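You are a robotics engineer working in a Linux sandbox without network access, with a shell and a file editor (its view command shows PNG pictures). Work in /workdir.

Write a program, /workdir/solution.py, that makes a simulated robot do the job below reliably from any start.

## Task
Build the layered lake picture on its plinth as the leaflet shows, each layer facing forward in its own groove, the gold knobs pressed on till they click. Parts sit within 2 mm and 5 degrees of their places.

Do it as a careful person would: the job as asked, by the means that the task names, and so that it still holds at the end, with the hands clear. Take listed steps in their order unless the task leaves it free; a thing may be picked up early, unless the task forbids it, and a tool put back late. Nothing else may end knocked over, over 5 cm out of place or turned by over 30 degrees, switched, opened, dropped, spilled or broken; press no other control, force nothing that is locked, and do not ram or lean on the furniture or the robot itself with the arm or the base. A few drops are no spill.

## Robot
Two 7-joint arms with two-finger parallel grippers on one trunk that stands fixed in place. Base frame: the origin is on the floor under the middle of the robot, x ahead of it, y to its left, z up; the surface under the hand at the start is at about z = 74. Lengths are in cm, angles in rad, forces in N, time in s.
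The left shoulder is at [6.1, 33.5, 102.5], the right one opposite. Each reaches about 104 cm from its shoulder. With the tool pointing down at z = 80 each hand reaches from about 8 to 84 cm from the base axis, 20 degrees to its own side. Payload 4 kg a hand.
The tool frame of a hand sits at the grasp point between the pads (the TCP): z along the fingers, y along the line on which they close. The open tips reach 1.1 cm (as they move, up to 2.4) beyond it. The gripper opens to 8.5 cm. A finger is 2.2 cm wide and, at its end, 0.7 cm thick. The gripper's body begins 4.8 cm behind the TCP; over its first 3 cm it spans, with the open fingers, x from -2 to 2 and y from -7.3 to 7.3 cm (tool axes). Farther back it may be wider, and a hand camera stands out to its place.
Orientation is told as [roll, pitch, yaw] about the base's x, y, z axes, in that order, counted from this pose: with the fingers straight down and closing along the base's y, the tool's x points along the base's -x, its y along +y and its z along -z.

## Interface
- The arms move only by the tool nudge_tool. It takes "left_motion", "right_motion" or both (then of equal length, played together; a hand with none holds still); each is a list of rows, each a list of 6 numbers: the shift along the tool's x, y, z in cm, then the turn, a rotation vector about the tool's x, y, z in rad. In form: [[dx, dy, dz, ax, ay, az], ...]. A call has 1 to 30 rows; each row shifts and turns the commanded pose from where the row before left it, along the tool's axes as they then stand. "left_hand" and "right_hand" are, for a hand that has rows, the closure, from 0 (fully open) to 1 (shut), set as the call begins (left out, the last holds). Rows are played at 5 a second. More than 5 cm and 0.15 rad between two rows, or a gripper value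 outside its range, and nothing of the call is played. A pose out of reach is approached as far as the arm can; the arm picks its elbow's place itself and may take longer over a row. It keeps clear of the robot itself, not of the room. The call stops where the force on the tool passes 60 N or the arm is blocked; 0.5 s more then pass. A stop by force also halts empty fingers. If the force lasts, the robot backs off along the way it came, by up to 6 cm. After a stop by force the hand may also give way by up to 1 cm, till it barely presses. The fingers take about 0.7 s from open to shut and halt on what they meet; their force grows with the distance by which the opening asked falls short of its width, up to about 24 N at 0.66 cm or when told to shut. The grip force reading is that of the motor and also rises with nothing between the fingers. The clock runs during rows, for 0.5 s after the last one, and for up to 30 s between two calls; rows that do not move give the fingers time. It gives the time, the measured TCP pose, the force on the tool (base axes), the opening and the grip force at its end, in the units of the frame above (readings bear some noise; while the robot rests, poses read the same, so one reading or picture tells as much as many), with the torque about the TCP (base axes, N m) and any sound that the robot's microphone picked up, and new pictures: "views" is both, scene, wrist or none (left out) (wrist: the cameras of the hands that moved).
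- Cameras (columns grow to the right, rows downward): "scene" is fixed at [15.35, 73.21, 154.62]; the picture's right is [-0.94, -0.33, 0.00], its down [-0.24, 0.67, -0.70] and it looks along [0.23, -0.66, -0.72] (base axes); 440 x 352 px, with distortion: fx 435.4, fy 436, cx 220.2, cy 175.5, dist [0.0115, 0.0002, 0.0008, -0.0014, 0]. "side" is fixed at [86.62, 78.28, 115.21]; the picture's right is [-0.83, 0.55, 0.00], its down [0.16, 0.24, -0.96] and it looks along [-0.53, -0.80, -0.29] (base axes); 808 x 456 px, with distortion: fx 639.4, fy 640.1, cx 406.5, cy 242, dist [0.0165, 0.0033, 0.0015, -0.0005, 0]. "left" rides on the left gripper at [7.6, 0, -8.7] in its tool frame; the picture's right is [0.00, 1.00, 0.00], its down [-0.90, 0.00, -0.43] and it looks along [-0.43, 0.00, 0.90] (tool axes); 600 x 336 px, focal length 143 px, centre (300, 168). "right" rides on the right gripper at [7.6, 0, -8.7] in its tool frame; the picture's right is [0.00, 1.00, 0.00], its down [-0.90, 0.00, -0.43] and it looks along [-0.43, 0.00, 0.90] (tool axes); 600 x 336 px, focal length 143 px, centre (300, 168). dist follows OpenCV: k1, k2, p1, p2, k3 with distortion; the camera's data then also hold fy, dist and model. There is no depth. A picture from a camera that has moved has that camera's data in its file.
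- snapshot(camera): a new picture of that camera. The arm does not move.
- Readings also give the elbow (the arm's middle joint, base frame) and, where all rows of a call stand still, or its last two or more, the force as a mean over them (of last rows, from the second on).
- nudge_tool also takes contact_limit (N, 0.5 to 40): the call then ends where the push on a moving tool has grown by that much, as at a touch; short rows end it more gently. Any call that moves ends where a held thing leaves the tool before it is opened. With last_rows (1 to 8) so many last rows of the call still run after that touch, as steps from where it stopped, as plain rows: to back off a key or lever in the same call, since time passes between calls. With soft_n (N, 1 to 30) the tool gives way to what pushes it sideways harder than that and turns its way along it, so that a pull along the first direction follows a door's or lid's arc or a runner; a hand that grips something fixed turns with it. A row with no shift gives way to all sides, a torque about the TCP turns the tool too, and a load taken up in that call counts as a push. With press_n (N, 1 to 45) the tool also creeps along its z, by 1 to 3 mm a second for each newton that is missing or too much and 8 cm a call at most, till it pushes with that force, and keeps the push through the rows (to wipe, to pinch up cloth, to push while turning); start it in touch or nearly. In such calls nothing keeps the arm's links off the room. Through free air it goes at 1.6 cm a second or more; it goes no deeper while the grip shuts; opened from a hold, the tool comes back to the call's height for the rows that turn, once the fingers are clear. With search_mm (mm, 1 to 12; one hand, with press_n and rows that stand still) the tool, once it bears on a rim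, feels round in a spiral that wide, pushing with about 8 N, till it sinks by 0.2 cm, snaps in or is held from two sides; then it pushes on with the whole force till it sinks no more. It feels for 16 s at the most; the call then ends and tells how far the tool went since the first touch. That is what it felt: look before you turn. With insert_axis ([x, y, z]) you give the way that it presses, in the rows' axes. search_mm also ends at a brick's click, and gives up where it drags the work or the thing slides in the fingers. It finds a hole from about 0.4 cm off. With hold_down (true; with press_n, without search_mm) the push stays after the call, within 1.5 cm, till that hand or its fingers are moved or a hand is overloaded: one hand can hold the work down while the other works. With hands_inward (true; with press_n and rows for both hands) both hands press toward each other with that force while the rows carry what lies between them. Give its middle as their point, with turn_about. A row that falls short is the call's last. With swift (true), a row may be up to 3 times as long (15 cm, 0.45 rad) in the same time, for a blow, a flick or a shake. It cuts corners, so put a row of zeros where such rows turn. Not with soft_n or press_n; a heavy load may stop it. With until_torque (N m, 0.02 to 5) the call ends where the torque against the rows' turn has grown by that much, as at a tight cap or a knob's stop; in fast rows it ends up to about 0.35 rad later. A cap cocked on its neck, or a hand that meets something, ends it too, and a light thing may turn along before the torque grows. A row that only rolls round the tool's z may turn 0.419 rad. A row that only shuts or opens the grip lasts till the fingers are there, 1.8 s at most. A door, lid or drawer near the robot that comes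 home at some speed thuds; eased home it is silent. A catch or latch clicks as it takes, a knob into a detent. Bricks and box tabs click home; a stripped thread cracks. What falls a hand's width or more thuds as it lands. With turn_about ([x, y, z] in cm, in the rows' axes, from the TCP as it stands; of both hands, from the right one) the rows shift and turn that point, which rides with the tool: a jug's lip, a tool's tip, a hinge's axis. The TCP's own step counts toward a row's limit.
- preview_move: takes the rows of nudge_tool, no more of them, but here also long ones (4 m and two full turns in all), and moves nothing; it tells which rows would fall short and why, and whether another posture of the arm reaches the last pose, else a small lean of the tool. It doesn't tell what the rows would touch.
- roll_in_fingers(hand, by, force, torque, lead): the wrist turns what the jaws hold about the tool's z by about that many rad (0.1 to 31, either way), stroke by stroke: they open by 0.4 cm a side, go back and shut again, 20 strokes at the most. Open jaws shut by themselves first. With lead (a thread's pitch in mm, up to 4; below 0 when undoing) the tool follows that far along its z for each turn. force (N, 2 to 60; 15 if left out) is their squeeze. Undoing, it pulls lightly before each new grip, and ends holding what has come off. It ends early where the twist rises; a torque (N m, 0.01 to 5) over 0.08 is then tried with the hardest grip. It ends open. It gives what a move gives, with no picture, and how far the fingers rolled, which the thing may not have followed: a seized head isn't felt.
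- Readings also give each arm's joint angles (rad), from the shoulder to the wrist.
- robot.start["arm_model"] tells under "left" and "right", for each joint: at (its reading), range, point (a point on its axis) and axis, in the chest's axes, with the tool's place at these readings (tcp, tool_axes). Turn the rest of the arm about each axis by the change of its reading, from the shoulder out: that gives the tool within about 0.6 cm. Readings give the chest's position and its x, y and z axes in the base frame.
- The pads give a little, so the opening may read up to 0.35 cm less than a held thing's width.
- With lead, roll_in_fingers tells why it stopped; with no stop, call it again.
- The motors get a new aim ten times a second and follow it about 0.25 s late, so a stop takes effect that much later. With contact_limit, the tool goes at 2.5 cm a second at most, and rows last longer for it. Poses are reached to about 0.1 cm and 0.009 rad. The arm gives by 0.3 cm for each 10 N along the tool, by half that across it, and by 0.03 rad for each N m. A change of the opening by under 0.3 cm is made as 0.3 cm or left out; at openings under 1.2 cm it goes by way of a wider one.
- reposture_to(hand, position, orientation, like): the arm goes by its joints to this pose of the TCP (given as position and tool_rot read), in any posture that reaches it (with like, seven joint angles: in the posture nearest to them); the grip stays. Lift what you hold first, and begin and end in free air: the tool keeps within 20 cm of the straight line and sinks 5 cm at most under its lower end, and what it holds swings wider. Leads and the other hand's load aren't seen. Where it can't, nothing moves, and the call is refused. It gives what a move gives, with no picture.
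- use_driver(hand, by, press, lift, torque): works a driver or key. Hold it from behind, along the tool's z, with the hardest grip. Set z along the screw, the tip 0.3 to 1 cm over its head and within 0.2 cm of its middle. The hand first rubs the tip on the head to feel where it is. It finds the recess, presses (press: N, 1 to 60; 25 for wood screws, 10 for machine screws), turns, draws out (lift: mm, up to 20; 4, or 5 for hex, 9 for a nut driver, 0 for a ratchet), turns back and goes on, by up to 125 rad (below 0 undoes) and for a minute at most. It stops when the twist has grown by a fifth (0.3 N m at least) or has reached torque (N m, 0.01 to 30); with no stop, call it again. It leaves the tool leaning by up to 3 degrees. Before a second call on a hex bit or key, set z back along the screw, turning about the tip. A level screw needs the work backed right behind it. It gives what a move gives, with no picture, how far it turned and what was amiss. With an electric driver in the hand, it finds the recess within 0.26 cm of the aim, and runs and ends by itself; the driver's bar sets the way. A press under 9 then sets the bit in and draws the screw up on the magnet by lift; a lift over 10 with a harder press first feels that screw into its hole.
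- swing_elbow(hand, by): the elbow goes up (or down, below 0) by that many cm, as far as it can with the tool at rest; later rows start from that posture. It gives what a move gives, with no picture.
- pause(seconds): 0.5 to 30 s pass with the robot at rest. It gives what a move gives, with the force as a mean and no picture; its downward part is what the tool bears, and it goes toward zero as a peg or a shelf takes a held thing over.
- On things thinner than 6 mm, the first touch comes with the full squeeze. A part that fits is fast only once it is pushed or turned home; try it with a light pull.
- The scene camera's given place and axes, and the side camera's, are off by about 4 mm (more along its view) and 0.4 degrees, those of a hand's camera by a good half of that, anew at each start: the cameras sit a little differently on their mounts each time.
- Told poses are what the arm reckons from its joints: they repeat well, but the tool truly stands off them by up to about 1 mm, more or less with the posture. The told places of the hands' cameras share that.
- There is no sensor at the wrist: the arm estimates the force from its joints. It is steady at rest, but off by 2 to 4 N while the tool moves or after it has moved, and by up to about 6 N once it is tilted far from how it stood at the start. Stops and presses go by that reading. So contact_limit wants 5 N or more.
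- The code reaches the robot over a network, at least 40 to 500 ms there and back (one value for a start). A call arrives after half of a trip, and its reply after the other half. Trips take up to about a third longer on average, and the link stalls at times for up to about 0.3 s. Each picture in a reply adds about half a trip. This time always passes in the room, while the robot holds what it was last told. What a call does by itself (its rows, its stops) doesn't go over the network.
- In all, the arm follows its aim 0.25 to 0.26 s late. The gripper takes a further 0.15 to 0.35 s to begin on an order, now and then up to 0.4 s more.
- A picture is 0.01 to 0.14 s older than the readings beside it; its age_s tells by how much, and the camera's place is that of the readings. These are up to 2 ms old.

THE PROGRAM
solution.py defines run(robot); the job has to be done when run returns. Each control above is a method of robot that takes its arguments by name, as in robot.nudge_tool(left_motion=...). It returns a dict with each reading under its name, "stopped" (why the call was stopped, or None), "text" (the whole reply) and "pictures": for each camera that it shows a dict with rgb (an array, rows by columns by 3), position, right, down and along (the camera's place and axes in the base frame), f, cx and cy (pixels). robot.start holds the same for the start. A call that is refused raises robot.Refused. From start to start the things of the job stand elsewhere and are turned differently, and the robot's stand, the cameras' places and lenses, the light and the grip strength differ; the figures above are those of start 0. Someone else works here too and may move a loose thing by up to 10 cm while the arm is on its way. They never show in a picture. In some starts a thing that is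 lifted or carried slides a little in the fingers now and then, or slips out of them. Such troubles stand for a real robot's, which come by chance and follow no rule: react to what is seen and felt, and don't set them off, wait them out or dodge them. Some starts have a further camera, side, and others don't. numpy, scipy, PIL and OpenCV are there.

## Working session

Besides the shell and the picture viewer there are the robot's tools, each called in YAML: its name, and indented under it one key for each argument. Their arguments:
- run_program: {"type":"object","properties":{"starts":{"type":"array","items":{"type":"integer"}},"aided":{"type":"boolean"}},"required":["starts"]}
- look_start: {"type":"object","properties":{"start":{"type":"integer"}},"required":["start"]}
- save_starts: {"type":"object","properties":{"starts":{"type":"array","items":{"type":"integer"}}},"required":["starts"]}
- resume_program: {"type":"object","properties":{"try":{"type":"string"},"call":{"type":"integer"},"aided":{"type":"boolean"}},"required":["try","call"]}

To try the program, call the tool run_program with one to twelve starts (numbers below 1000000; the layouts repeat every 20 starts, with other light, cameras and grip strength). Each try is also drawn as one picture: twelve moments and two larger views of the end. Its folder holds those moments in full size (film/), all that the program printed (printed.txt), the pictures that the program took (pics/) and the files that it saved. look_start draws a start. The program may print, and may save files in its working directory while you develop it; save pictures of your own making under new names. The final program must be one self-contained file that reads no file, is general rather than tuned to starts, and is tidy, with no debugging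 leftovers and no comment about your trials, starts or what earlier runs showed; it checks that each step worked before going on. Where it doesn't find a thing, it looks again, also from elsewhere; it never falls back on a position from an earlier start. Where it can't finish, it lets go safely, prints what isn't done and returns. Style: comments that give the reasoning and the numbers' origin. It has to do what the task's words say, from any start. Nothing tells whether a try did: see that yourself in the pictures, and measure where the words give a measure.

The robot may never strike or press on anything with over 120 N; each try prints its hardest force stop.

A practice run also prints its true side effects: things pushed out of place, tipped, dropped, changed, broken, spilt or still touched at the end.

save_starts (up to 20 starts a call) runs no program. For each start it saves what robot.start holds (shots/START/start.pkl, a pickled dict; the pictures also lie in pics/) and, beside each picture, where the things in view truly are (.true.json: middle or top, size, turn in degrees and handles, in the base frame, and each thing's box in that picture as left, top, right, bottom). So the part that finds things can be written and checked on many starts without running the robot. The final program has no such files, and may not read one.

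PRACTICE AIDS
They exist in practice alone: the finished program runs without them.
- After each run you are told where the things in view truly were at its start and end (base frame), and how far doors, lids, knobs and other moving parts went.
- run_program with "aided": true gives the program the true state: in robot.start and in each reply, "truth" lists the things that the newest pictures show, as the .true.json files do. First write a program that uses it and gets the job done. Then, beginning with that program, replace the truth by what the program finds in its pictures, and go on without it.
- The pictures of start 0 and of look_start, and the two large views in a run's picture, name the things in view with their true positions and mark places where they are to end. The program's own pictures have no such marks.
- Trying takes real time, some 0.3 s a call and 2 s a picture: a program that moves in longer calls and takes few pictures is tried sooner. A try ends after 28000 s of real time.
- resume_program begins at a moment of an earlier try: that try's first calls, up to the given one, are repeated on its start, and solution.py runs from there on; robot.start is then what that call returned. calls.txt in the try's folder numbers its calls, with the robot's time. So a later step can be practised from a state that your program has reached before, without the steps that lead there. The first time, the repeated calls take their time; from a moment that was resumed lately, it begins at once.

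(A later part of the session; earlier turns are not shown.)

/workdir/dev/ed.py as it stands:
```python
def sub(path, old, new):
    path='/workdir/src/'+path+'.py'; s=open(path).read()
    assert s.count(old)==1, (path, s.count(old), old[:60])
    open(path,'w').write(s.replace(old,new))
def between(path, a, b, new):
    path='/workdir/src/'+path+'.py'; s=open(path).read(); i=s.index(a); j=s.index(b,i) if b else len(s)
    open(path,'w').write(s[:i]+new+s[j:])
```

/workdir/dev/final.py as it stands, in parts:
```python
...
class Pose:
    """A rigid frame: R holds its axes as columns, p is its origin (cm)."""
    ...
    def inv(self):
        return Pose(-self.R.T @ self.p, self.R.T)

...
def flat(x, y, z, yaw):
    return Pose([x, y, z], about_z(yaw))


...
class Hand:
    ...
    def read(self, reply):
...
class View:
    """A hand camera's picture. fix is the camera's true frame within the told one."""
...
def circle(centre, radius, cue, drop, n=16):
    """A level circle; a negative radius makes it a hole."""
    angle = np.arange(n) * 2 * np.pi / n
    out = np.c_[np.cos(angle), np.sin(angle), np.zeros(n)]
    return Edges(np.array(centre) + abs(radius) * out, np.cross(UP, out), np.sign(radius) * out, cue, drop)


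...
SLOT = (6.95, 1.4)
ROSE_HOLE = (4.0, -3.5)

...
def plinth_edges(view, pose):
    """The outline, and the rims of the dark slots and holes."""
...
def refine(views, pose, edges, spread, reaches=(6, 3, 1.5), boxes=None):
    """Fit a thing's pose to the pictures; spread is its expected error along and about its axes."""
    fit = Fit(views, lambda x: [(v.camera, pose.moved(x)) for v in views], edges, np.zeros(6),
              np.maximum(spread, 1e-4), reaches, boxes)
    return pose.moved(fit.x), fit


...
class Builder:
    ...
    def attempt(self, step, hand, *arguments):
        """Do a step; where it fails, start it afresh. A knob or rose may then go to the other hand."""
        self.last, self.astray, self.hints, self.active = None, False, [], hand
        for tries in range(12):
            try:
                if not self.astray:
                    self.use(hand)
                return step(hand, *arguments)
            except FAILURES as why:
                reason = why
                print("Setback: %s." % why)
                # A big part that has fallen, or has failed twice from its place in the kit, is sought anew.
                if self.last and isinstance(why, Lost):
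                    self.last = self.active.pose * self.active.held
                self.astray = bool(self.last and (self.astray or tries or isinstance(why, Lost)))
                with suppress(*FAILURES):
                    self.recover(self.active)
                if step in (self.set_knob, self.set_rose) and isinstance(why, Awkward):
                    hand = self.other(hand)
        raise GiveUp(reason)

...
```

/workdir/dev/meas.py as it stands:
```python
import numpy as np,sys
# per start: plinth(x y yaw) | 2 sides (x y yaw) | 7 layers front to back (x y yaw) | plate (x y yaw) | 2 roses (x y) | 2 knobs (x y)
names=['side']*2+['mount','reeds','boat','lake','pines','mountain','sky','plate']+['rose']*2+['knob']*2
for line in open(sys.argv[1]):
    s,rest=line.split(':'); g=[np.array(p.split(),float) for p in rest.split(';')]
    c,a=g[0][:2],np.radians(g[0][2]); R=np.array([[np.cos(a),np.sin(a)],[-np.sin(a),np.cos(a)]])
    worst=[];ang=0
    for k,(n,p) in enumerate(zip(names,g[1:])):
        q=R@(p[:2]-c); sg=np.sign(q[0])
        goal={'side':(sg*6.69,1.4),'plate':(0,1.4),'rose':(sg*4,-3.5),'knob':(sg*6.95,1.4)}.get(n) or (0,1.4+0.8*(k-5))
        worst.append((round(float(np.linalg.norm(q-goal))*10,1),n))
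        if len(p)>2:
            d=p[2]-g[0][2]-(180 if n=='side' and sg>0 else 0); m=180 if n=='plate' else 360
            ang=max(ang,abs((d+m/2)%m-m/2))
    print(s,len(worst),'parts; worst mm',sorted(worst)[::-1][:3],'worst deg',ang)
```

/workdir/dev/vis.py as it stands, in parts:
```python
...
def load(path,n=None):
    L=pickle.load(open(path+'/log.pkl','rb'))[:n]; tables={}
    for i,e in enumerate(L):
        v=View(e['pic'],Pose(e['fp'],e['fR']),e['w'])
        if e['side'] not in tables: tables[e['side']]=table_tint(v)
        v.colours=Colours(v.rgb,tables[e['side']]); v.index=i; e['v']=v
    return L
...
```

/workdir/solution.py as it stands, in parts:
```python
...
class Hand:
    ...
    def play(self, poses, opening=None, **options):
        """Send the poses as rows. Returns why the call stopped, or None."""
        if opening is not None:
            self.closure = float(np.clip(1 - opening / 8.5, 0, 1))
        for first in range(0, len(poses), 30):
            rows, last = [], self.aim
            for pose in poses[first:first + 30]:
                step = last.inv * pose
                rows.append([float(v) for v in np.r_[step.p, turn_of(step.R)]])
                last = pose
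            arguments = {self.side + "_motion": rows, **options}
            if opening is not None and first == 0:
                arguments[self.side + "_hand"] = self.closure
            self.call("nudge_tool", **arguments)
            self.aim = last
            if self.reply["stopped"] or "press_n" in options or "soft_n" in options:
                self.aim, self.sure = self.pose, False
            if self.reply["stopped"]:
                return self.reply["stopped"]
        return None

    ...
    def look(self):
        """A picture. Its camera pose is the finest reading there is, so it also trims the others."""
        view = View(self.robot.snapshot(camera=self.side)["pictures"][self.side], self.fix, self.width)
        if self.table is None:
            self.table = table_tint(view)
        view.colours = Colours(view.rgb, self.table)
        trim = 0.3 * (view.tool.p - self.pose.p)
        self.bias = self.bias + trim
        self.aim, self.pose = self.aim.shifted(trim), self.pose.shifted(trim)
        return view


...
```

View /workdir/v/a.png

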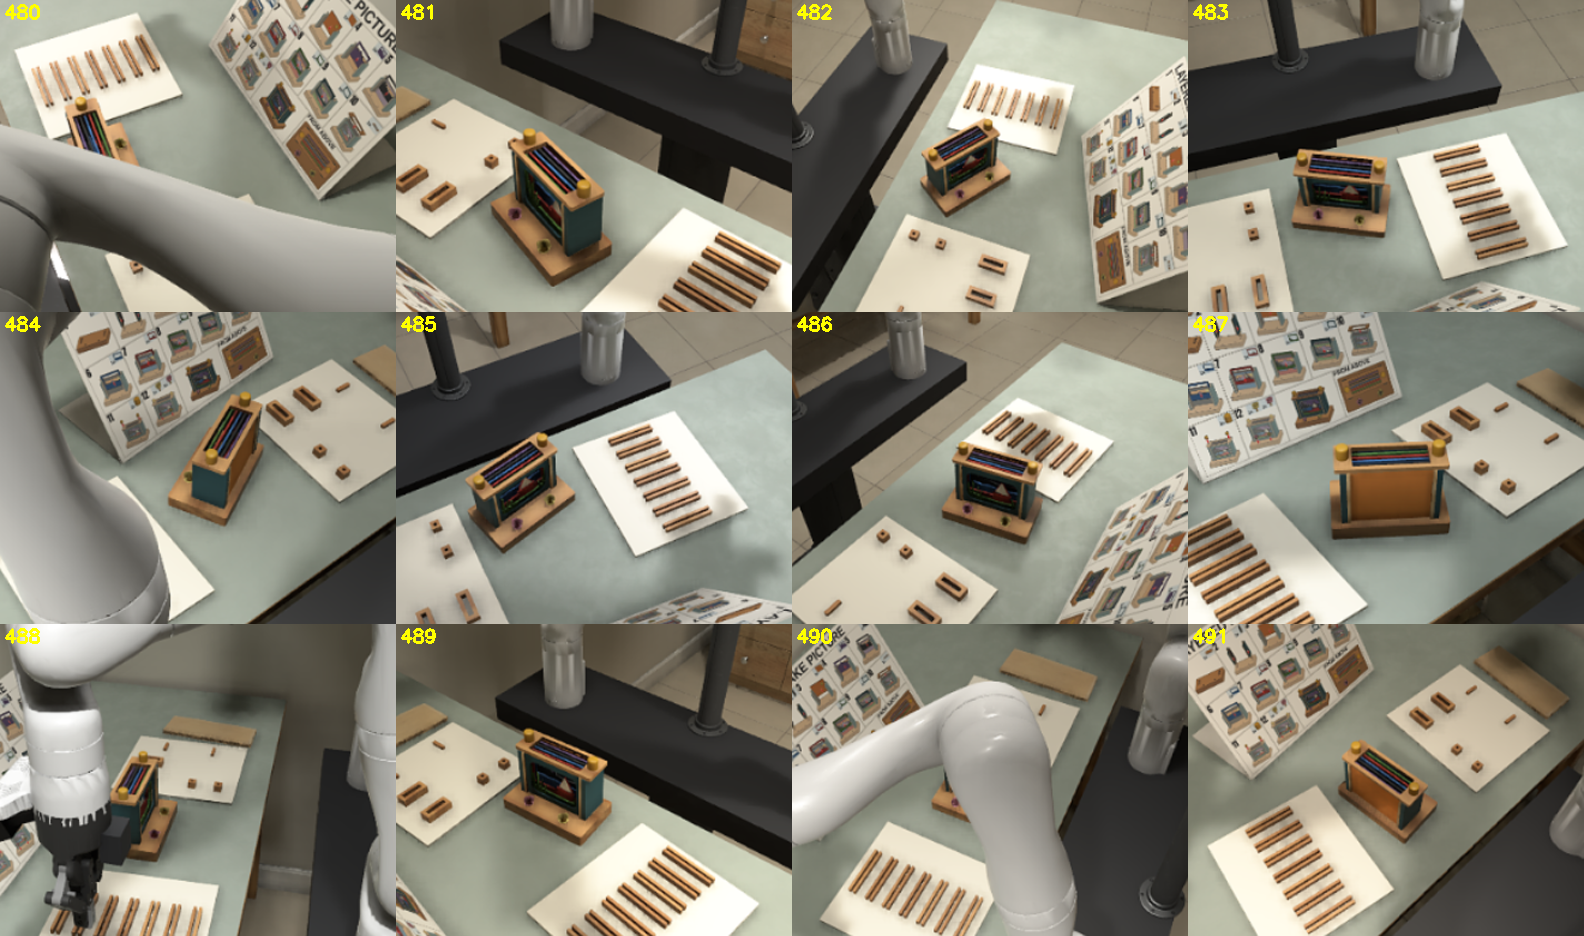

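```bash
cd /workdir; cat > dev/t107.py <<'E'
import pickle,glob,sys
exec(open('/workdir/dev/final.py').read())
np.set_printoptions(suppress=True,precision=3,linewidth=200)
def no_holes(view,pose): return [e for e in plinth_edges(view,pose) if len(e.points)!=8 or np.ptp(e.points[:,0])>0.7 or np.ptp(e.points[:,1])>0.7]
out={-1:[],1:[]}; sl=[]; ends=[]
for f in sorted(glob.glob('runs/03[78]_start*/log.pkl')):
    L=pickle.load(open(f,'rb'))
    cal=[e for e in L if e['tag'].startswith('calibrate') and e['side']=='right'][:3]
    fix=[Pose(e['fp'],e['fR']) for e in L if e['side']=='right'][-1]
    t=[t for t in cal[-1]['truth'] if 'plinth' in t['name']]
    if not t: continue
    views=[View(e['pic'],fix,e['w']) for e in cal]
    p,fit=refine(views,flat(*t[0]['centre'][:2],76.4,np.radians(t[0]['yaw'])),no_holes,[0.3,0.3,0.02,0,0,0.03])
    if fit.share<0.7: continue
    for s in (-1,1):
        h,fit=refine(views,p*Pose([s*4,-3.5,0]),lambda v,q:[circle([0,0,0],-0.32,any_change,0.2,16)],[0.3,0.3,0,0,0,0],(3,2,1.5))
        if fit.share>0.5: out[s].append(p.inv(h.p)[:2])
for s in out: print('hole',s,len(out[s]),np.mean(out[s],0),np.std(out[s],0))
# true seated roses in the true plinth's frame, over many aided tries
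R=[]
for f in sorted(glob.glob('runs/03[2378]_start*/log.pkl')):
    L=pickle.load(open(f,'rb')); T=L[-1]['truth'] or []
    pl=[t for t in T if 'plinth' in t['name']]
    for t in T:
        if pl and 'rose' in t['name'] and t['centre'][2]==76.4:
            q=flat(*pl[0]['centre'],np.radians(pl[0]['yaw'])).inv(t['centre'])
            if abs(abs(q[0])-4)<0.5 and abs(q[1]+3.5)<0.5: R.append([abs(q[0]),q[1],t['tilt']])
R=np.array(R); print('seated roses',len(R),R.mean(0),R.std(0),'max tilt',R[:,2].max())
E
python3 dev/t107.py; echo; grep -h "^  search" runs/03[78]_start*/notes.txt | wc -l; grep -h "^  rose top" runs/03[78]_start*/notes.txt | wc -l; grep -h -A4 "^  front" runs/03[78]_start*/notes.txt | grep -c "^  fed"
```

```text
hole -1 24 [-3.985 -3.585] [0.02  0.022]
hole 1 24 [ 3.991 -3.58 ] [0.02  0.022]
seated roses 44 [ 4.002 -3.593  0.   ] [0.043 0.053 0.   ] max tilt 0.0

34
47
13
```

```bash
cd /workdir; cp solution.py bak/solution_040.py; python3 - <<'E'
exec(open('/workdir/dev/ed.py').read())
sub('d_models','ROSE_HOLE = (4.0, -3.5)','ROSE_HOLE = (4.0, -3.6)')
sub('o_small','print("Setback: %s." % why)','print("Trying again: %s." % why)')
E
sed -i 's/(sg\*4,-3.5)/(sg*4,-3.6)/' dev/meas.py; python3 dev/meas.py dev/end040.txt | cut -c1-90
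python3 dev/fin.py; python3 dev/lint.py dev/final.py; cp dev/final.py solution.py; diff bak/solution_040.py solution.py
```

```text
480 14 parts; worst mm [(1.5, 'reeds'), (1.2, 'mount'), (1.2, 'boat')] worst deg 1.0
481 14 parts; worst mm [(1.0, 'reeds'), (0.8, 'rose'), (0.7, 'sky')] worst deg 0
482 14 parts; worst mm [(1.3, 'rose'), (1.0, 'plate'), (1.0, 'boat')] worst deg 0
483 14 parts; worst mm [(1.5, 'sky'), (1.4, 'reeds'), (1.4, 'mountain')] worst deg 0
484 14 parts; worst mm [(1.5, 'lake'), (1.2, 'sky'), (1.2, 'boat')] worst deg 1.0
485 14 parts; worst mm [(1.2, 'knob'), (0.8, 'mount'), (0.7, 'side')] worst deg 1.0
486 14 parts; worst mm [(1.5, 'plate'), (1.3, 'boat'), (1.2, 'knob')] worst deg 1.0
487 14 parts; worst mm [(1.5, 'pines'), (1.3, 'side'), (1.3, 'reeds')] worst deg 1.0
488 14 parts; worst mm [(1.0, 'rose'), (1.0, 'plate'), (1.0, 'mount')] worst deg 0
489 14 parts; worst mm [(1.3, 'side'), (1.3, 'knob'), (1.1, 'pines')] worst deg 1.0
490 14 parts; worst mm [(1.2, 'sky'), (1.2, 'side'), (1.2, 'knob')] worst deg 0
491 14 parts; worst mm [(0.9, 'side'), (0.9, 'mount'), (0.7, 'knob')] worst deg 0
2716 lines; long: []
never used: ['run']
unused in cue {'view'}
656c656
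< ROSE_HOLE = (4.0, -3.5)
---
> ROSE_HOLE = (4.0, -3.6)
2679c2679
<                 print("Setback: %s." % why)
---
>                 print("Trying again: %s." % why)
```

run_program:
  starts: [492,493,494,495,496,497,498,499,500,501,502,503]

```text
start 492: the program ran to its end; ended at 638 s after 394 calls; force stops 0; side effects: none; picture: runs/041_start492/film.png
truly, at the start (base frame, cm): picture plinth middle [45.9, 1.4, 75.2], turned 180.0 degrees; grooved frame side middle [51.5, -16.3, 81.5], turned -90.0 degrees; grooved frame side middle [51.5, -23.3, 81.5], turned -90.0 degrees; window mount middle [37.5, 27.1, 79.6], turned -81.0 degrees; reeds layer middle [45.0, 28.2, 79.6], turned -81.0 degrees; boat layer middle [52.5, 29.3, 79.6], turned -81.0 degrees; lake layer middle [33.7, 26.5, 79.6], turned -81.0 degrees; pines layer middle [56.3, 29.9, 79.6], turned -81.0 degrees; mountain layer middle [41.2, 27.6, 79.6], turned -81.0 degrees; sky layer middle [48.8, 28.8, 79.6], turned -81.0 degrees; open top plate middle [44.0, -31.3, 75.9], turned 0.0 degrees; pegged paper rose middle [29.3, -21.7, 75.3], turned -107.0 degrees; pegged paper rose middle [32.2, -28.1, 76.1], turned 135.0 degrees; gold knob middle [33.9, -21.3, 75.8], turned -101.0 degrees; gold knob middle [48.5, -8.6, 75.0], turned -104.0 degrees; picture layer board middle [45.0, 28.2, 75.0], turned -81.0 degrees
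truly, at the end (base frame, cm): picture plinth middle [45.9, 1.4, 75.2], turned 180.0 degrees; grooved frame side middle [52.6, 0.0, 81.5], turned 180.0 degrees; grooved frame side middle [39.2, 0.0, 81.5], turned 0.0 degrees; window mount middle [45.9, 2.4, 81.2], turned 180.0 degrees; reeds layer middle [45.9, 1.6, 81.2], turned 180.0 degrees; boat layer middle [45.9, 0.8, 81.2], turned 180.0 degrees; lake layer middle [45.9, 0.0, 81.2], turned 180.0 degrees; pines layer middle [45.9, -0.8, 81.2], turned 180.0 degrees; mountain layer middle [45.9, -1.6, 81.2], turned 180.0 degrees; sky layer middle [45.9, -2.4, 81.2], turned 180.0 degrees; open top plate middle [45.9, -0.1, 86.5], turned 0.0 degrees; pegged paper rose middle [49.9, 5.0, 76.4], turned -127.0 degrees; pegged paper rose middle [41.9, 5.0, 76.4], turned 115.0 degrees; gold knob middle [38.9, 0.0, 87.9], turned -84.0 degrees; gold knob middle [52.9, 0.0, 87.9], turned -85.0 degrees; cardboard base middle [43.4, -43.9, 74.5], turned 91.0 degrees
Trying again: the gold knob isn't where it was.
Trying again: the gold knob isn't where it was.
The lake picture is built.

start 493: the program ran to its end; ended at 880 s after 440 calls; force stops 0; side effects: none; picture: runs/041_start493/film.png
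truly, at the start (base frame, cm): picture plinth middle [43.8, 8.6, 75.2], turned -26.0 degrees; grooved frame side middle [46.9, -10.5, 81.5], turned -86.0 degrees; grooved frame side middle [47.3, -17.5, 81.5], turned -86.0 degrees; window mount middle [31.4, 33.5, 79.6], turned -90.0 degrees; reeds layer middle [39.0, 33.5, 79.6], turned -90.0 degrees; boat layer middle [46.6, 33.5, 79.6], turned -90.0 degrees; lake layer middle [27.6, 33.5, 79.6], turned -90.0 degrees; pines layer middle [50.4, 33.5, 79.6], turned -90.0 degrees; mountain layer middle [35.2, 33.5, 79.6], turned -90.0 degrees; sky layer middle [42.8, 33.5, 79.6], turned -90.0 degrees; open top plate middle [40.4, -26.0, 75.9], turned 4.0 degrees; pegged paper rose middle [24.6, -17.7, 74.8], turned -106.0 degrees; pegged paper rose middle [41.1, -19.2, 76.1], turned -12.0 degrees; gold knob middle [31.6, -16.5, 75.8], turned 115.0 degrees; gold knob middle [22.9, -6.1, 74.9], turned 84.0 degrees; picture frame board middle [39.9, -18.2, 75.2], turned -86.0 degrees
truly, at the end (base frame, cm): picture plinth middle [43.7, 8.6, 75.2], turned -26.0 degrees; grooved frame side middle [38.3, 12.9, 81.5], turned -26.0 degrees; grooved frame side middle [50.3, 6.9, 81.5], turned 154.0 degrees; window mount middle [43.2, 7.8, 81.2], turned -27.0 degrees; reeds layer middle [43.6, 8.5, 81.2], turned -26.0 degrees; boat layer middle [44.0, 9.2, 81.2], turned -27.0 degrees; lake layer middle [44.3, 9.9, 81.2], turned -27.0 degrees; pines layer middle [44.7, 10.6, 81.2], turned -27.0 degrees; mountain layer middle [45.0, 11.3, 81.2], turned -26.0 degrees; sky layer middle [45.4, 12.1, 81.2], turned -26.0 degrees; open top plate middle [44.4, 10.0, 86.5], turned 154.0 degrees; pegged paper rose middle [38.5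, 7.2, 76.4], turned 106.0 degrees; pegged paper rose middle [45.7, 3.7, 76.4], turned -42.0 degrees; gold knob middle [38.1, 13.0, 87.9], turned 142.0 degrees; gold knob middle [50.6, 6.8, 87.9], turned 121.0 degrees; cardboard base middle [38.0, -39.4, 74.5], turned 95.0 degrees
The lake picture is built.

start 494: the program ran to its end; ended at 1078 s after 595 calls; force stops 0; side effects: none; picture: runs/041_start494/film.png
truly, at the start (base frame, cm): picture plinth middle [50.0, 1.8, 75.2], turned 177.0 degrees; grooved frame side middle [61.5, -16.2, 81.5], turned -90.0 degrees; grooved frame side middle [61.5, -23.2, 81.5], turned -90.0 degrees; window mount middle [46.4, 27.3, 79.6], turned -82.0 degrees; reeds layer middle [53.9, 28.3, 79.6], turned -82.0 degrees; boat layer middle [61.4, 29.3, 79.6], turned -82.0 degrees; lake layer middle [42.6, 26.8, 79.6], turned -82.0 degrees; pines layer middle [65.2, 29.8, 79.6], turned -82.0 degrees; mountain layer middle [50.1, 27.8, 79.6], turned -82.0 degrees; sky layer middle [57.7, 28.8, 79.6], turned -82.0 degrees; open top plate middle [54.0, -31.3, 75.9], turned 0.0 degrees; pegged paper rose middle [52.9, -10.3, 75.3], turned 143.0 degrees; pegged paper rose middle [41.3, -27.0, 76.1], turned 56.0 degrees; gold knob middle [41.8, -10.0, 75.0], turned -159.0 degrees; gold knob middle [54.9, -21.0, 75.8], turned 40.0 degrees; picture frame board middle [54.0, -23.5, 75.2], turned -90.0 degrees
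truly, at the end (base frame, cm): picture plinth middle [50.4, 1.4, 75.2], turned 178.0 degrees; grooved frame side middle [43.7, 0.2, 81.5], turned -2.0 degrees; grooved frame side middle [57.1, -0.1, 81.5], turned 179.0 degrees; window mount middle [49.7, 2.3, 83.1], turned 89.0 degrees; reeds layer middle [50.4, 1.6, 81.5], turned 179.0 degrees; boat layer middle [50.4, 0.8, 81.5], turned 178.0 degrees; lake layer middle [50.4, 0.0, 81.5], turned 179.0 degrees; pines layer middle [50.4, -0.7, 81.2], turned 179.0 degrees; mountain layer middle [50.0, 6.2, 76.5], turned -93.0 degrees; sky layer middle [50.3, -2.4, 81.2], turned 178.0 degrees; open top plate middle [54.0, -31.3, 75.9], turned 0.0 degrees; pegged paper rose middle [52.9, -10.3, 75.3], turned 143.0 degrees; pegged paper rose middle [41.3, -27.0, 76.1], turned 56.0 degrees; gold knob middle [41.8, -10.0, 75.0], turned -159.0 degrees; gold knob middle [54.9, -21.0, 75.8], turned 40.0 degrees; cardboard base middle [51.4, -44.4, 74.5], turned 95.0 degrees
Trying again: the fingers met something on their way.
Trying again: the window mount isn't where it was.
Trying again: the window mount isn't where it was.
Trying again: the window mount isn't where it was.
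Trying again: the window mount isn't where it was.
Trying again: the window mount isn't where it was.
Trying again: the window mount isn't where it was.
Trying again: the fingers closed to 0.00 cm, not 1.15.
Trying again: the window mount isn't where it was.
Trying again: the window mount isn't where it was.
Trying again: the window mount isn't where it was.
Trying again: the window mount isn't where it was.
Stopped: the window mount isn't where it was. Not done: the window mount, the top plate, the left knob, the right knob, the green rose, the pink rose.

start 495: the program ran to its end; ended at 653 s after 386 calls; force stops 0; side effects: none; picture: runs/041_start495/film.png
truly, at the start (base frame, cm): picture plinth middle [38.6, 9.6, 75.2], turned 9.0 degrees; grooved frame side middle [46.5, -11.2, 81.5], turned -90.0 degrees; grooved frame side middle [46.5, -18.2, 81.5], turned -90.0 degrees; window mount middle [30.8, 32.2, 79.6], turned -94.0 degrees; reeds layer middle [38.4, 31.7, 79.6], turned -94.0 degrees; boat layer middle [46.0, 31.2, 79.6], turned -94.0 degrees; lake layer middle [27.0, 32.5, 79.6], turned -94.0 degrees; pines layer middle [49.7, 30.9, 79.6], turned -94.0 degrees; mountain layer middle [34.6, 32.0, 79.6], turned -94.0 degrees; sky layer middle [42.2, 31.4, 79.6], turned -94.0 degrees; open top plate middle [39.0, -26.3, 75.9], turned 0.0 degrees; pegged paper rose middle [38.9, -4.7, 74.8], turned -22.0 degrees; pegged paper rose middle [47.1, -1.3, 75.3], turned -145.0 degrees; gold knob middle [22.6, -10.1, 74.9], turned 88.0 degrees; gold knob middle [28.5, -8.1, 75.8], turned -158.0 degrees; picture frame board middle [39.0, -18.5, 75.2], turned -90.0 degrees
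truly, at the end (base frame, cm): picture plinth middle [38.6, 9.6, 75.2], turned 9.0 degrees; grooved frame side middle [45.0, 12.0, 81.5], turned -171.0 degrees; grooved frame side middle [31.7, 9.9, 81.5], turned 9.0 degrees; window mount middle [38.7, 8.5, 81.2], turned 9.0 degrees; reeds layer middle [38.6, 9.4, 81.2], turned 9.0 degrees; boat layer middle [38.5, 10.2, 81.2], turned 9.0 degrees; lake layer middle [38.4, 11.0, 81.2], turned 9.0 degrees; pines layer middle [38.3, 11.7, 81.2], turned 9.0 degrees; mountain layer middle [38.1, 12.5, 81.2], turned 9.0 degrees; sky layer middle [38.0, 13.3, 81.2], turned 9.0 degrees; open top plate middle [38.3, 10.9, 86.5], turned 9.0 degrees; pegged paper rose middle [35.2, 5.4, 76.4], turned -36.0 degrees; pegged paper rose middle [43.1, 6.7, 76.4], turned -122.0 degrees; gold knob middle [45.2, 12.0, 87.9], turned 75.0 degrees; gold knob middle [31.5, 9.9, 87.9], turned -147.0 degrees; cardboard base middle [39.3, -39.4, 74.5], turned 92.0 degrees
The lake picture is built.

start 496: the program ran to its end; ended at 737 s after 394 calls; force stops 0; side effects: none; picture: runs/041_start496/film.png
truly, at the start (base frame, cm): picture plinth middle [43.0, -7.5, 75.2], turned -90.0 degrees; grooved frame side middle [49.5, -25.8, 81.5], turned -88.0 degrees; grooved frame side middle [49.7, -32.8, 81.5], turned -88.0 degrees; window mount middle [35.3, 16.4, 79.6], turned -86.0 degrees; reeds layer middle [42.8, 16.9, 79.6], turned -86.0 degrees; boat layer middle [50.4, 17.5, 79.6], turned -86.0 degrees; lake layer middle [31.5, 16.1, 79.6], turned -86.0 degrees; pines layer middle [54.2, 17.8, 79.6], turned -86.0 degrees; mountain layer middle [39.0, 16.7, 79.6], turned -86.0 degrees; sky layer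 middle [46.6, 17.2, 79.6], turned -86.0 degrees; open top plate middle [42.5, -41.1, 75.9], turned 2.0 degrees; pegged paper rose middle [33.1, -15.2, 75.3], turned 94.0 degrees; pegged paper rose middle [41.5, -34.2, 76.1], turned 115.0 degrees; gold knob middle [30.1, -36.8, 75.8], turned -86.0 degrees; gold knob middle [47.0, -19.1, 74.9], turned -6.0 degrees; picture layer board middle [42.8, 16.9, 75.0], turned -86.0 degrees
truly, at the end (base frame, cm): picture plinth middle [43.0, -7.5, 75.2], turned -90.0 degrees; grooved frame side middle [44.4, -0.8, 81.5], turned -90.0 degrees; grooved frame side middle [44.4, -14.2, 81.5], turned 90.0 degrees; window mount middle [42.0, -7.5, 81.2], turned -90.0 degrees; reeds layer middle [42.8, -7.5, 81.2], turned -90.0 degrees; boat layer middle [43.6, -7.6, 81.2], turned -90.0 degrees; lake layer middle [44.4, -7.5, 81.2], turned -90.0 degrees; pines layer middle [45.2, -7.5, 81.2], turned -90.0 degrees; mountain layer middle [46.0, -7.6, 81.2], turned -90.0 degrees; sky layer middle [46.8, -7.5, 81.2], turned -90.0 degrees; open top plate middle [44.3, -7.5, 86.5], turned 90.0 degrees; pegged paper rose middle [39.4, -3.5, 76.4], turned 147.0 degrees; pegged paper rose middle [39.4, -11.5, 76.4], turned -168.0 degrees; gold knob middle [44.4, -14.5, 87.9], turned -29.0 degrees; gold knob middle [44.4, -0.6, 87.9], turned 31.0 degrees; cardboard base middle [44.0, -53.9, 74.5], turned 90.0 degrees
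The lake picture is built.

start 497: the program ran to its end; ended at 693 s after 409 calls; force stops 0; side effects: none; picture: runs/041_start497/film.png
truly, at the start (base frame, cm): picture plinth middle [42.6, 5.9, 75.2], turned -75.0 degrees; grooved frame side middle [45.1, -11.9, 81.5], turned -92.0 degrees; grooved frame side middle [44.8, -18.9, 81.5], turned -92.0 degrees; window mount middle [29.7, 32.7, 79.6], turned -95.0 degrees; reeds layer middle [37.2, 32.1, 79.6], turned -95.0 degrees; boat layer middle [44.8, 31.4, 79.6], turned -95.0 degrees; lake layer middle [25.9, 33.1, 79.6], turned -95.0 degrees; pines layer middle [48.6, 31.1, 79.6], turned -95.0 degrees; mountain layer middle [33.5, 32.4, 79.6], turned -95.0 degrees; sky layer middle [41.0, 31.7, 79.6], turned -95.0 degrees; open top plate middle [36.9, -26.6, 75.9], turned -2.0 degrees; pegged paper rose middle [31.2, -1.4, 75.3], turned 29.0 degrees; pegged paper rose middle [41.0, -8.0, 76.1], turned -83.0 degrees; gold knob middle [26.6, -20.9, 75.8], turned 178.0 degrees; gold knob middle [24.9, -9.7, 75.8], turned -20.0 degrees; picture frame board middle [37.3, -18.8, 75.2], turned -92.0 degrees
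truly, at the end (base frame, cm): picture plinth middle [42.7, 5.9, 75.2], turned -75.0 degrees; grooved frame side middle [42.3, 12.8, 81.5], turned -75.0 degrees; grooved frame side middle [45.8, -0.2, 81.5], turned 105.0 degrees; window mount middle [41.7, 5.8, 81.2], turned -75.0 degrees; reeds layer middle [42.5, 6.0, 81.2], turned -75.0 degrees; boat layer middle [43.3, 6.2, 81.2], turned -75.0 degrees; lake layer middle [44.1, 6.4, 81.2], turned -75.0 degrees; pines layer middle [44.8, 6.6, 81.2], turned -75.0 degrees; mountain layer middle [45.6, 6.8, 81.2], turned -75.0 degrees; sky layer middle [46.4, 7.0, 81.2], turned -75.0 degrees; open top plate middle [44.1, 6.3, 86.5], turned 105.0 degrees; pegged paper rose middle [38.2, 8.9, 76.4], turned 44.0 degrees; pegged paper rose middle [40.3, 1.1, 76.4], turned -90.0 degrees; gold knob middle [45.9, -0.4, 87.9], turned -149.0 degrees; gold knob middle [42.3, 13.0, 87.9], turned -22.0 degrees; cardboard base middle [40.2, -38.8, 74.5], turned 89.0 degrees
Trying again: the part slipped out of the left hand.
The lake picture is built.

start 498: the program ran to its end; ended at 769 s after 414 calls; force stops 0; side effects: none; picture: runs/041_start498/film.png
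truly, at the start (base frame, cm): picture plinth middle [48.6, -1.0, 75.2], turned 13.0 degrees; grooved frame side middle [56.5, -21.3, 81.5], turned -90.0 degrees; grooved frame side middle [56.5, -28.3, 81.5], turned -90.0 degrees; window mount middle [41.9, 21.4, 79.6], turned -86.0 degrees; reeds layer middle [49.5, 21.9, 79.6], turned -86.0 degrees; boat layer middle [57.0, 22.4, 79.6], turned -86.0 degrees; lake layer middle [38.1, 21.1, 79.6], turned -86.0 degrees; pines layer middle [60.8, 22.6, 79.6], turned -86.0 degrees; mountain layer middle [45.7, 21.6, 79.6], turned -86.0 degrees; sky layer middle [53.2, 22.1, 79.6], turned -86.0 degrees; open top plate middle [49.0, -36.3, 75.9], turned 0.0 degrees; pegged paper rose middle [47.2, -12.1, 75.3], turned -15.0 degrees; pegged paper rose middle [35.8, -35.2, 76.1], turned 10.0 degrees; gold knob middle [34.1, -26.8, 75.0], turned -112.0 degrees; gold knob middle [48.4, -27.7, 75.8], turned 93.0 degrees; picture layer board middle [49.5, 21.9, 75.0], turned -86.0 degrees
truly, at the end (base frame, cm): picture plinth middle [48.6, -1.0, 75.2], turned 13.0 degrees; grooved frame side middle [54.8, 1.9, 81.5], turned -167.0 degrees; grooved frame side middle [41.8, -1.2, 81.5], turned 14.0 degrees; window mount middle [48.9, -2.0, 81.2], turned 13.0 degrees; reeds layer middle [48.7, -1.2, 81.2], turned 13.0 degrees; boat layer middle [48.5, -0.4, 81.2], turned 13.0 degrees; lake layer middle [48.3, 0.4, 81.2], turned 13.0 degrees; pines layer middle [48.2, 1.1, 81.2], turned 13.0 degrees; mountain layer middle [48.0, 1.9, 81.2], turned 13.0 degrees; sky layer middle [47.8, 2.7, 81.2], turned 13.0 degrees; open top plate middle [48.3, 0.4, 86.5], turned 14.0 degrees; pegged paper rose middle [45.5, -5.5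, 76.4], turned 150.0 degrees; pegged paper rose middle [53.3, -3.6, 76.4], turned 116.0 degrees; gold knob middle [55.1, 2.0, 87.9], turned -80.0 degrees; gold knob middle [41.5, -1.3, 87.9], turned 120.0 degrees; cardboard base middle [48.8, -48.3, 74.5], turned 92.0 degrees
Trying again: the right hand fell short of its aim.
Trying again: the pink rose is easier for the other hand.
The lake picture is built.

start 499: the program ran to its end; ended at 590 s after 343 calls; force stops 0; side effects: none; picture: runs/041_start499/film.png
truly, at the start (base frame, cm): picture plinth middle [37.3, -7.0, 75.2], turned 3.0 degrees; grooved frame side middle [51.5, -26.3, 81.5], turned -90.0 degrees; grooved frame side middle [51.5, -33.3, 81.5], turned -90.0 degrees; window mount middle [35.0, 16.2, 79.6], turned -80.0 degrees; reeds layer middle [42.5, 17.6, 79.6], turned -80.0 degrees; boat layer middle [50.0, 18.9, 79.6], turned -80.0 degrees; lake layer middle [31.3, 15.6, 79.6], turned -80.0 degrees; pines layer middle [53.7, 19.5, 79.6], turned -80.0 degrees; mountain layer middle [38.8, 16.9, 79.6], turned -80.0 degrees; sky layer middle [46.2, 18.2, 79.6], turned -80.0 degrees; open top plate middle [44.0, -41.3, 75.9], turned 0.0 degrees; pegged paper rose middle [51.8, -16.9, 75.3], turned -73.0 degrees; pegged paper rose middle [29.8, -18.1, 75.3], turned -117.0 degrees; gold knob middle [32.0, -38.7, 75.8], turned 88.0 degrees; gold knob middle [37.6, -35.2, 75.8], turned -36.0 degrees; picture layer board middle [42.5, 17.6, 75.0], turned -80.0 degrees
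truly, at the end (base frame, cm): picture plinth middle [37.3, -6.9, 75.2], turned 3.0 degrees; grooved frame side middle [30.6, -5.9, 81.5], turned 3.0 degrees; grooved frame side middle [43.9, -5.1, 81.5], turned -177.0 degrees; window mount middle [37.4, -7.9, 81.2], turned 3.0 degrees; reeds layer middle [37.4, -7.1, 81.2], turned 3.0 degrees; boat layer middle [37.4, -6.3, 81.2], turned 3.0 degrees; lake layer middle [37.3, -5.5, 81.2], turned 3.0 degrees; pines layer middle [37.3, -4.7, 81.2], turned 3.0 degrees; mountain layer middle [37.2, -3.9, 81.2], turned 3.0 degrees; sky layer middle [37.2, -3.1, 81.2], turned 3.0 degrees; open top plate middle [37.3, -5.4, 86.5], turned 3.0 degrees; pegged paper rose middle [33.5, -10.7, 76.4], turned -102.0 degrees; pegged paper rose middle [41.5, -10.2, 76.4], turned -152.0 degrees; gold knob middle [44.2, -5.1, 87.9], turned 127.0 degrees; gold knob middle [30.3, -5.9, 87.9], turned 21.0 degrees; cardboard base middle [47.9, -54.1, 74.5], turned 87.0 degrees
The lake picture is built.

start 500: the program ran to its end; ended at 632 s after 360 calls; force stops 0; side effects: none; picture: runs/041_start500/film.png
truly, at the start (base frame, cm): picture plinth middle [31.8, 3.7, 75.2], turned 86.0 degrees; grooved frame side middle [46.5, -16.2, 81.5], turned -90.0 degrees; grooved frame side middle [46.5, -23.2, 81.5], turned -90.0 degrees; window mount middle [30.6, 27.7, 79.6], turned -91.0 degrees; reeds layer middle [38.2, 27.5, 79.6], turned -91.0 degrees; boat layer middle [45.8, 27.3, 79.6], turned -91.0 degrees; lake layer middle [26.8, 27.8, 79.6], turned -91.0 degrees; pines layer middle [49.6, 27.2, 79.6], turned -91.0 degrees; mountain layer middle [34.4, 27.6, 79.6], turned -91.0 degrees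; sky layer middle [42.0, 27.4, 79.6], turned -91.0 degrees; open top plate middle [39.0, -31.3, 75.9], turned 0.0 degrees; pegged paper rose middle [27.6, -26.4, 76.1], turned -43.0 degrees; pegged paper rose middle [32.4, -9.2, 75.3], turned 166.0 degrees; gold knob middle [38.6, -25.0, 75.8], turned -116.0 degrees; gold knob middle [32.4, -25.3, 75.8], turned 178.0 degrees; picture layer board middle [38.2, 27.5, 75.0], turned -91.0 degrees
truly, at the end (base frame, cm): picture plinth middle [32.1, 4.0, 75.2], turned 87.0 degrees; grooved frame side middle [31.0, 10.8, 81.5], turned -93.0 degrees; grooved frame side middle [30.3, -2.6, 81.5], turned 87.0 degrees; window mount middle [33.1, 4.0, 81.2], turned 87.0 degrees; reeds layer middle [32.3, 4.0, 81.2], turned 87.0 degrees; boat layer middle [31.5, 4.0, 81.2], turned 87.0 degrees; lake layer middle [30.7, 4.1, 81.2], turned 87.0 degrees; pines layer middle [29.9, 4.1, 81.2], turned 87.0 degrees; mountain layer middle [29.1, 4.2, 81.2], turned 87.0 degrees; sky layer middle [28.2, 4.2, 81.2], turned 87.0 degrees; open top plate middle [30.6, 4.1, 86.5], turned 87.0 degrees; pegged paper rose middle [35.5, -0.2, 76.4], turned 13.0 degrees; pegged paper rose middle [35.8, 7.8, 76.4], turned -108.0 degrees; gold knob middle [30.3, -2.8, 87.9], turned -83.0 degrees; gold knob middle [31.0, 11.0, 87.9], turned -128.0 degrees; cardboard base middle [39.7, -44.3, 74.5], turned 96.0 degrees
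The lake picture is built.

start 501: the program ran to its end; ended at 1009 s after 527 calls; force stops 0; side effects: none; picture: runs/041_start501/film.png
truly, at the start (base frame, cm): picture plinth middle [55.5, 1.6, 75.2], turned 80.0 degrees; grooved frame side middle [61.5, -16.3, 81.5], turned -90.0 degrees; grooved frame side middle [61.5, -23.3, 81.5], turned -90.0 degrees; window mount middle [45.2, 28.3, 79.6], turned -92.0 degrees; reeds layer middle [52.8, 28.1, 79.6], turned -92.0 degrees; boat layer middle [60.4, 27.9, 79.6], turned -92.0 degrees; lake layer middle [41.4, 28.4, 79.6], turned -92.0 degrees; pines layer middle [64.2, 27.8, 79.6], turned -92.0 degrees; mountain layer middle [49.0, 28.2, 79.6], turned -92.0 degrees; sky layer middle [56.6, 28.0, 79.6], turned -92.0 degrees; open top plate middle [54.0, -31.3, 75.9], turned 0.0 degrees; pegged paper rose middle [46.0, -15.5, 76.1], turned -56.0 degrees; pegged paper rose middle [40.1, -28.7, 76.1], turned -170.0 degrees; gold knob middle [52.9, -11.4, 75.8], turned -52.0 degrees; gold knob middle [40.9, -20.1, 75.8], turned 16.0 degrees; picture layer board middle [52.8, 28.1, 75.0], turned -92.0 degrees
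truly, at the end (base frame, cm): picture plinth middle [55.5, 1.5, 75.2], turned 80.0 degrees; grooved frame side middle [55.3, 8.3, 81.5], turned -100.0 degrees; grooved frame side middle [52.9, -4.9, 81.5], turned 80.0 degrees; window mount middle [56.4, 1.4, 81.2], turned 80.0 degrees; reeds layer middle [55.7, 1.5, 81.2], turned 80.0 degrees; boat layer middle [54.9, 1.6, 81.2], turned 80.0 degrees; lake layer middle [54.1, 1.8, 81.2], turned 80.0 degrees; pines layer middle [53.3, 1.9, 81.2], turned 80.0 degrees; mountain layer middle [52.5, 2.0, 81.2], turned 80.0 degrees; sky layer middle [51.7, 2.2, 81.2], turned 80.0 degrees; open top plate middle [54.1, 1.7, 86.5], turned 80.0 degrees; pegged paper rose middle [58.3, -3.2, 76.4], turned -52.0 degrees; pegged paper rose middle [59.7, 4.8, 76.4], turned 150.0 degrees; gold knob middle [52.9, -5.1, 87.9], turned -26.0 degrees; gold knob middle [55.3, 8.6, 87.9], turned 46.0 degrees; cardboard base middle [55.2, -43.9, 74.5], turned 92.0 degrees
Trying again: the part slipped out of the left hand.
Trying again: the fingers closed to 1.48 cm, not 1.15.
Trying again: out of the left hand's reach.
Trying again: out of the right hand's reach.
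Trying again: the fingers closed to 1.48 cm, not 1.15.
Trying again: the green rose is easier for the other hand.
The lake picture is built.

start 502: the program ran to its end; ended at 1215 s after 652 calls; force stops 0; side effects: none; picture: runs/041_start502/film.png
truly, at the start (base frame, cm): picture plinth middle [39.2, 2.7, 75.2], turned 53.0 degrees; grooved frame side middle [51.5, -16.2, 81.5], turned -90.0 degrees; grooved frame side middle [51.5, -23.2, 81.5], turned -90.0 degrees; window mount middle [34.7, 27.9, 79.6], turned -88.0 degrees; reeds layer middle [42.3, 28.2, 79.6], turned -88.0 degrees; boat layer middle [49.9, 28.6, 79.6], turned -88.0 degrees; lake layer middle [30.9, 27.8, 79.6], turned -88.0 degrees; pines layer middle [53.7, 28.7, 79.6], turned -88.0 degrees; mountain layer middle [38.5, 28.1, 79.6], turned -88.0 degrees; sky layer middle [46.1, 28.4, 79.6], turned -88.0 degrees; open top plate middle [44.0, -31.3, 75.9], turned 0.0 degrees; pegged paper rose middle [32.3, -30.6, 76.1], turned 161.0 degrees; pegged paper rose middle [40.3, -16.7, 76.4], turned 44.0 degrees; gold knob middle [27.5, -25.5, 74.9], turned -102.0 degrees; gold knob middle [36.2, -9.6, 74.9], turned 178.0 degrees; picture frame board middle [44.0, -23.5, 75.2], turned -90.0 degrees
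truly, at the end (base frame, cm): picture plinth middle [38.6, 3.7, 75.2], turned 55.0 degrees; grooved frame side middle [41.3, 10.1, 81.5], turned -125.0 degrees; grooved frame side middle [33.7, -0.9, 81.5], turned 55.0 degrees; window mount middle [39.5, 3.2, 81.2], turned 55.0 degrees; reeds layer middle [38.8, 3.6, 81.2], turned 55.0 degrees; boat layer middle [38.1, 4.2, 81.2], turned 55.0 degrees; lake layer middle [37.5, 4.6, 81.2], turned 55.0 degrees; pines layer middle [36.9, 5.0, 81.2], turned 55.0 degrees; mountain layer middle [36.2, 5.5, 81.2], turned 55.0 degrees; sky layer middle [35.5, 6.0, 81.2], turned 55.0 degrees; open top plate middle [37.4, 4.6, 86.5], turned 55.0 degrees; pegged paper rose middle [39.2, -1.6, 76.4], turned -137.0 degrees; pegged paper rose middle [43.8, 4.9, 76.4], turned -77.0 degrees; gold knob middle [41.5, 10.3, 87.9], turned -57.0 degrees; gold knob middle [33.5, -1.1, 87.9], turned -115.0 degrees; cardboard base middle [47.4, -43.3, 74.5], turned 88.0 degrees
Trying again: the part slipped out of the left hand.
Trying again: out of the left hand's reach.
Trying again: out of the left hand's reach.
Trying again: out of the left hand's reach.
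Trying again: out of the left hand's reach.
Trying again: out of the left hand's reach.
Trying again: out of the right hand's reach.
The lake picture is built.

start 503: the program ran to its end; ended at 799 s after 387 calls; force stops 0; side effects: none; picture: runs/041_start503/film.png
truly, at the start (base frame, cm): picture plinth middle [38.5, 2.3, 75.2], turned 67.0 degrees; grooved frame side middle [51.5, -16.3, 81.5], turned -90.0 degrees; grooved frame side middle [51.5, -23.3, 81.5], turned -90.0 degrees; window mount middle [36.4, 28.5, 79.6], turned -90.0 degrees; reeds layer middle [44.0, 28.5, 79.6], turned -90.0 degrees; boat layer middle [51.6, 28.5, 79.6], turned -90.0 degrees; lake layer middle [32.6, 28.5, 79.6], turned -90.0 degrees; pines layer middle [55.4, 28.5, 79.6], turned -90.0 degrees; mountain layer middle [40.2, 28.5, 79.6], turned -90.0 degrees; sky layer middle [47.8, 28.5, 79.6], turned -90.0 degrees; open top plate middle [44.0, -31.3, 75.9], turned 0.0 degrees; pegged paper rose middle [46.6, -11.4, 76.1], turned 76.0 degrees; pegged paper rose middle [41.2, -11.3, 76.1], turned -106.0 degrees; gold knob middle [30.7, -28.7, 75.8], turned -105.0 degrees; gold knob middle [41.4, -18.4, 75.8], turned 70.0 degrees; picture layer board middle [44.0, 28.5, 75.0], turned -90.0 degrees
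truly, at the end (base frame, cm): picture plinth middle [38.5, 2.3, 75.2], turned 67.0 degrees; grooved frame side middle [39.8, 9.1, 81.5], turned -113.0 degrees; grooved frame side middle [34.7, -3.3, 81.5], turned 67.0 degrees; window mount middle [39.5, 2.0, 81.2], turned 67.0 degrees; reeds layer middle [38.7, 2.3, 81.2], turned 67.0 degrees; boat layer middle [38.0, 2.6, 81.2], turned 68.0 degrees; lake layer middle [37.3, 2.9, 81.2], turned 68.0 degrees; pines layer middle [36.5, 3.2, 81.2], turned 68.0 degrees; mountain layer middle [35.8, 3.5, 81.2], turned 68.0 degrees; sky layer middle [35.1, 3.8, 81.2], turned 67.0 degrees; open top plate middle [37.2, 2.9, 86.6], turned 67.0 degrees; pegged paper rose middle [40.4, -2.8, 76.4], turned -37.0 degrees; pegged paper rose middle [43.4, 4.6, 76.4], turned -64.0 degrees; gold knob middle [39.9, 9.3, 87.9], turned -58.0 degrees; gold knob middle [34.6, -3.6, 87.9], turned 101.0 degrees; cardboard base middle [46.0, -43.8, 74.5], turned 94.0 degrees
Trying again: the fingers closed to 1.16 cm, not 2.20.
The lake picture is built.
```

```bash
cd /workdir; cmp solution.py runs/041_start494/solution.py && echo same; cp solution.py bak/solution_041.py; awk '{print $1,$2,$4}' runs/041_start494/calls.txt | sed -n 60,230p | tr '\n' ';' | sed 's/nudge_tool/n/g; s/snapshot/SNAP/g' | cut -c1-2600; echo; ls runs/041_start494/pics/*.png | xargs -n1 basename | tr '\n' ' ' | sed 's/.png//g' | cut -c1-900; cat runs/041_start494/pics/$(ls runs/041_start494/pics | grep left.json | sed -n 8p)
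```

```text
same
60 112.0 n;61 115.3 n;62 115.5 SNAP;63 120.3 n;64 124.4 n;65 124.5 SNAP;66 128.2 n;67 128.4 SNAP;68 131.9 n;69 132.1 SNAP;70 134.9 n;71 135.1 SNAP;72 136.7 n;73 136.9 SNAP;74 139.2 n;75 139.4 SNAP;76 141.0 n;77 144.3 n;78 145.6 n;79 145.7 SNAP;80 146.9 n;81 151.4 n;82 151.6 SNAP;83 152.7 n;84 154.4 n;85 155.9 n;86 157.0 n;87 159.9 n;88 161.3 n;89 162.8 n;90 163.7 n;91 163.9 SNAP;92 168.4 n;93 168.6 SNAP;94 170.0 n;95 173.3 n;96 174.6 n;97 174.7 SNAP;98 175.9 n;99 180.2 n;100 180.4 SNAP;101 181.6 n;102 183.3 n;103 184.8 n;104 185.9 n;105 187.0 n;106 187.1 SNAP;107 188.6 n;108 190.2 n;109 191.7 n;110 192.8 n;111 194.1 n;112 195.4 n;113 195.5 SNAP;114 197.0 n;115 198.7 n;116 200.1 n;117 201.2 n;118 202.7 n;119 204.0 n;120 205.3 n;121 205.4 SNAP;122 206.9 n;123 208.6 n;124 210.0 n;125 211.1 n;126 213.1 n;127 214.6 n;128 215.7 n;129 215.8 SNAP;130 217.2 n;131 218.9 n;132 220.4 n;133 221.5 n;134 224.4 n;135 226.8 n;136 228.4 n;137 229.8 n;138 230.8 n;139 231.7 n;140 238.4 n;141 240.5 n;142 241.6 n;143 242.8 n;144 243.7 n;145 250.4 n;146 252.7 n;147 253.8 n;148 254.8 n;149 255.0 SNAP;150 258.9 n;151 259.1 SNAP;152 260.5 n;153 263.6 n;154 265.1 n;155 265.2 SNAP;156 266.4 n;157 270.7 n;158 270.9 SNAP;159 272.9 n;160 274.6 n;161 276.8 n;162 277.9 n;163 280.8 n;164 282.3 n;165 283.5 n;166 285.2 n;167 285.4 SNAP;168 290.2 n;169 290.3 SNAP;170 291.8 n;171 294.9 n;172 296.4 n;173 296.6 SNAP;174 297.8 n;175 301.8 n;176 302.0 SNAP;177 303.4 n;178 305.1 n;179 306.6 n;180 307.6 n;181 310.5 n;182 312.0 n;183 313.3 n;184 314.2 n;185 314.4 SNAP;186 317.9 n;187 318.0 SNAP;188 319.6 n;189 322.9 n;190 324.3 n;191 324.5 SNAP;192 325.7 n;193 329.9 n;194 330.1 SNAP;195 331.5 n;196 333.2 n;197 334.7 n;198 335.8 n;199 338.6 n;200 339.9 n;201 341.2 n;202 342.1 n;203 342.2 SNAP;204 345.9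 n;205 346.1 SNAP;206 347.6 n;207 350.6 n;208 351.9 n;209 352.2 SNAP;210 353.4 n;211 357.6 n;212 357.8 SNAP;213 359.1 n;214 360.8 n;215 362.2 n;216 363.3 n;217 366.2 n;218 367.7 n;219 369.0 n;220 370.6 n;221 370.8 SNAP;222 375.8 n;223 376.0 SNAP;224 377.6 n;225 380.9 n;226 382.4 n;227 382.5 SNAP;228 383.7 n;229 388.0 n;230 388.1 SNAP;

000_left 000_right 000_scene 000_side 005_right 008_right 010_right 013_right 015_right 017_right 020_right 025_right 029_right 044_right 047_right 049_right 052_right 057_right 061_right 079_right 083_left 086_left 088_left 091_left 093_left 095_left 100_left 103_left 114_left 116_left 121_left 125_left 131_left 139_left 148_left 157_left 180_left 182_left 186_left 190_left 200_left 202_left 207_left 210_left 220_left 222_left 226_left 230_left 239_left 241_left 246_left 249_left 259_left 261_left 265_left 269_left 275_left 282_left 291_left 299_left 308_left 316_left 325_left 333_left 342_left 350_left 371_left 374_left 398_left 400_left 402_left 404_left 406_left 408_left 410_left 413_left 415_left 417_left 419_left 421_left 423_left 425_left 427_left 432_right 434_right 436_right 440_left 442_left 444_left 447_left 449_left 451_left 454_right 456_right 458_right 462_left 465_left 467
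{"position": [58.75, 21.29, 92.7], "right": [-0.9903, -0.1386, -0.0006], "down": [-0.1252, 0.8924, 0.4335], "along": [-0.0596, 0.4294, -0.9012], "f": 143.3, "cx": 300.0, "cy": 168.0, "age_s": 0.039}
```

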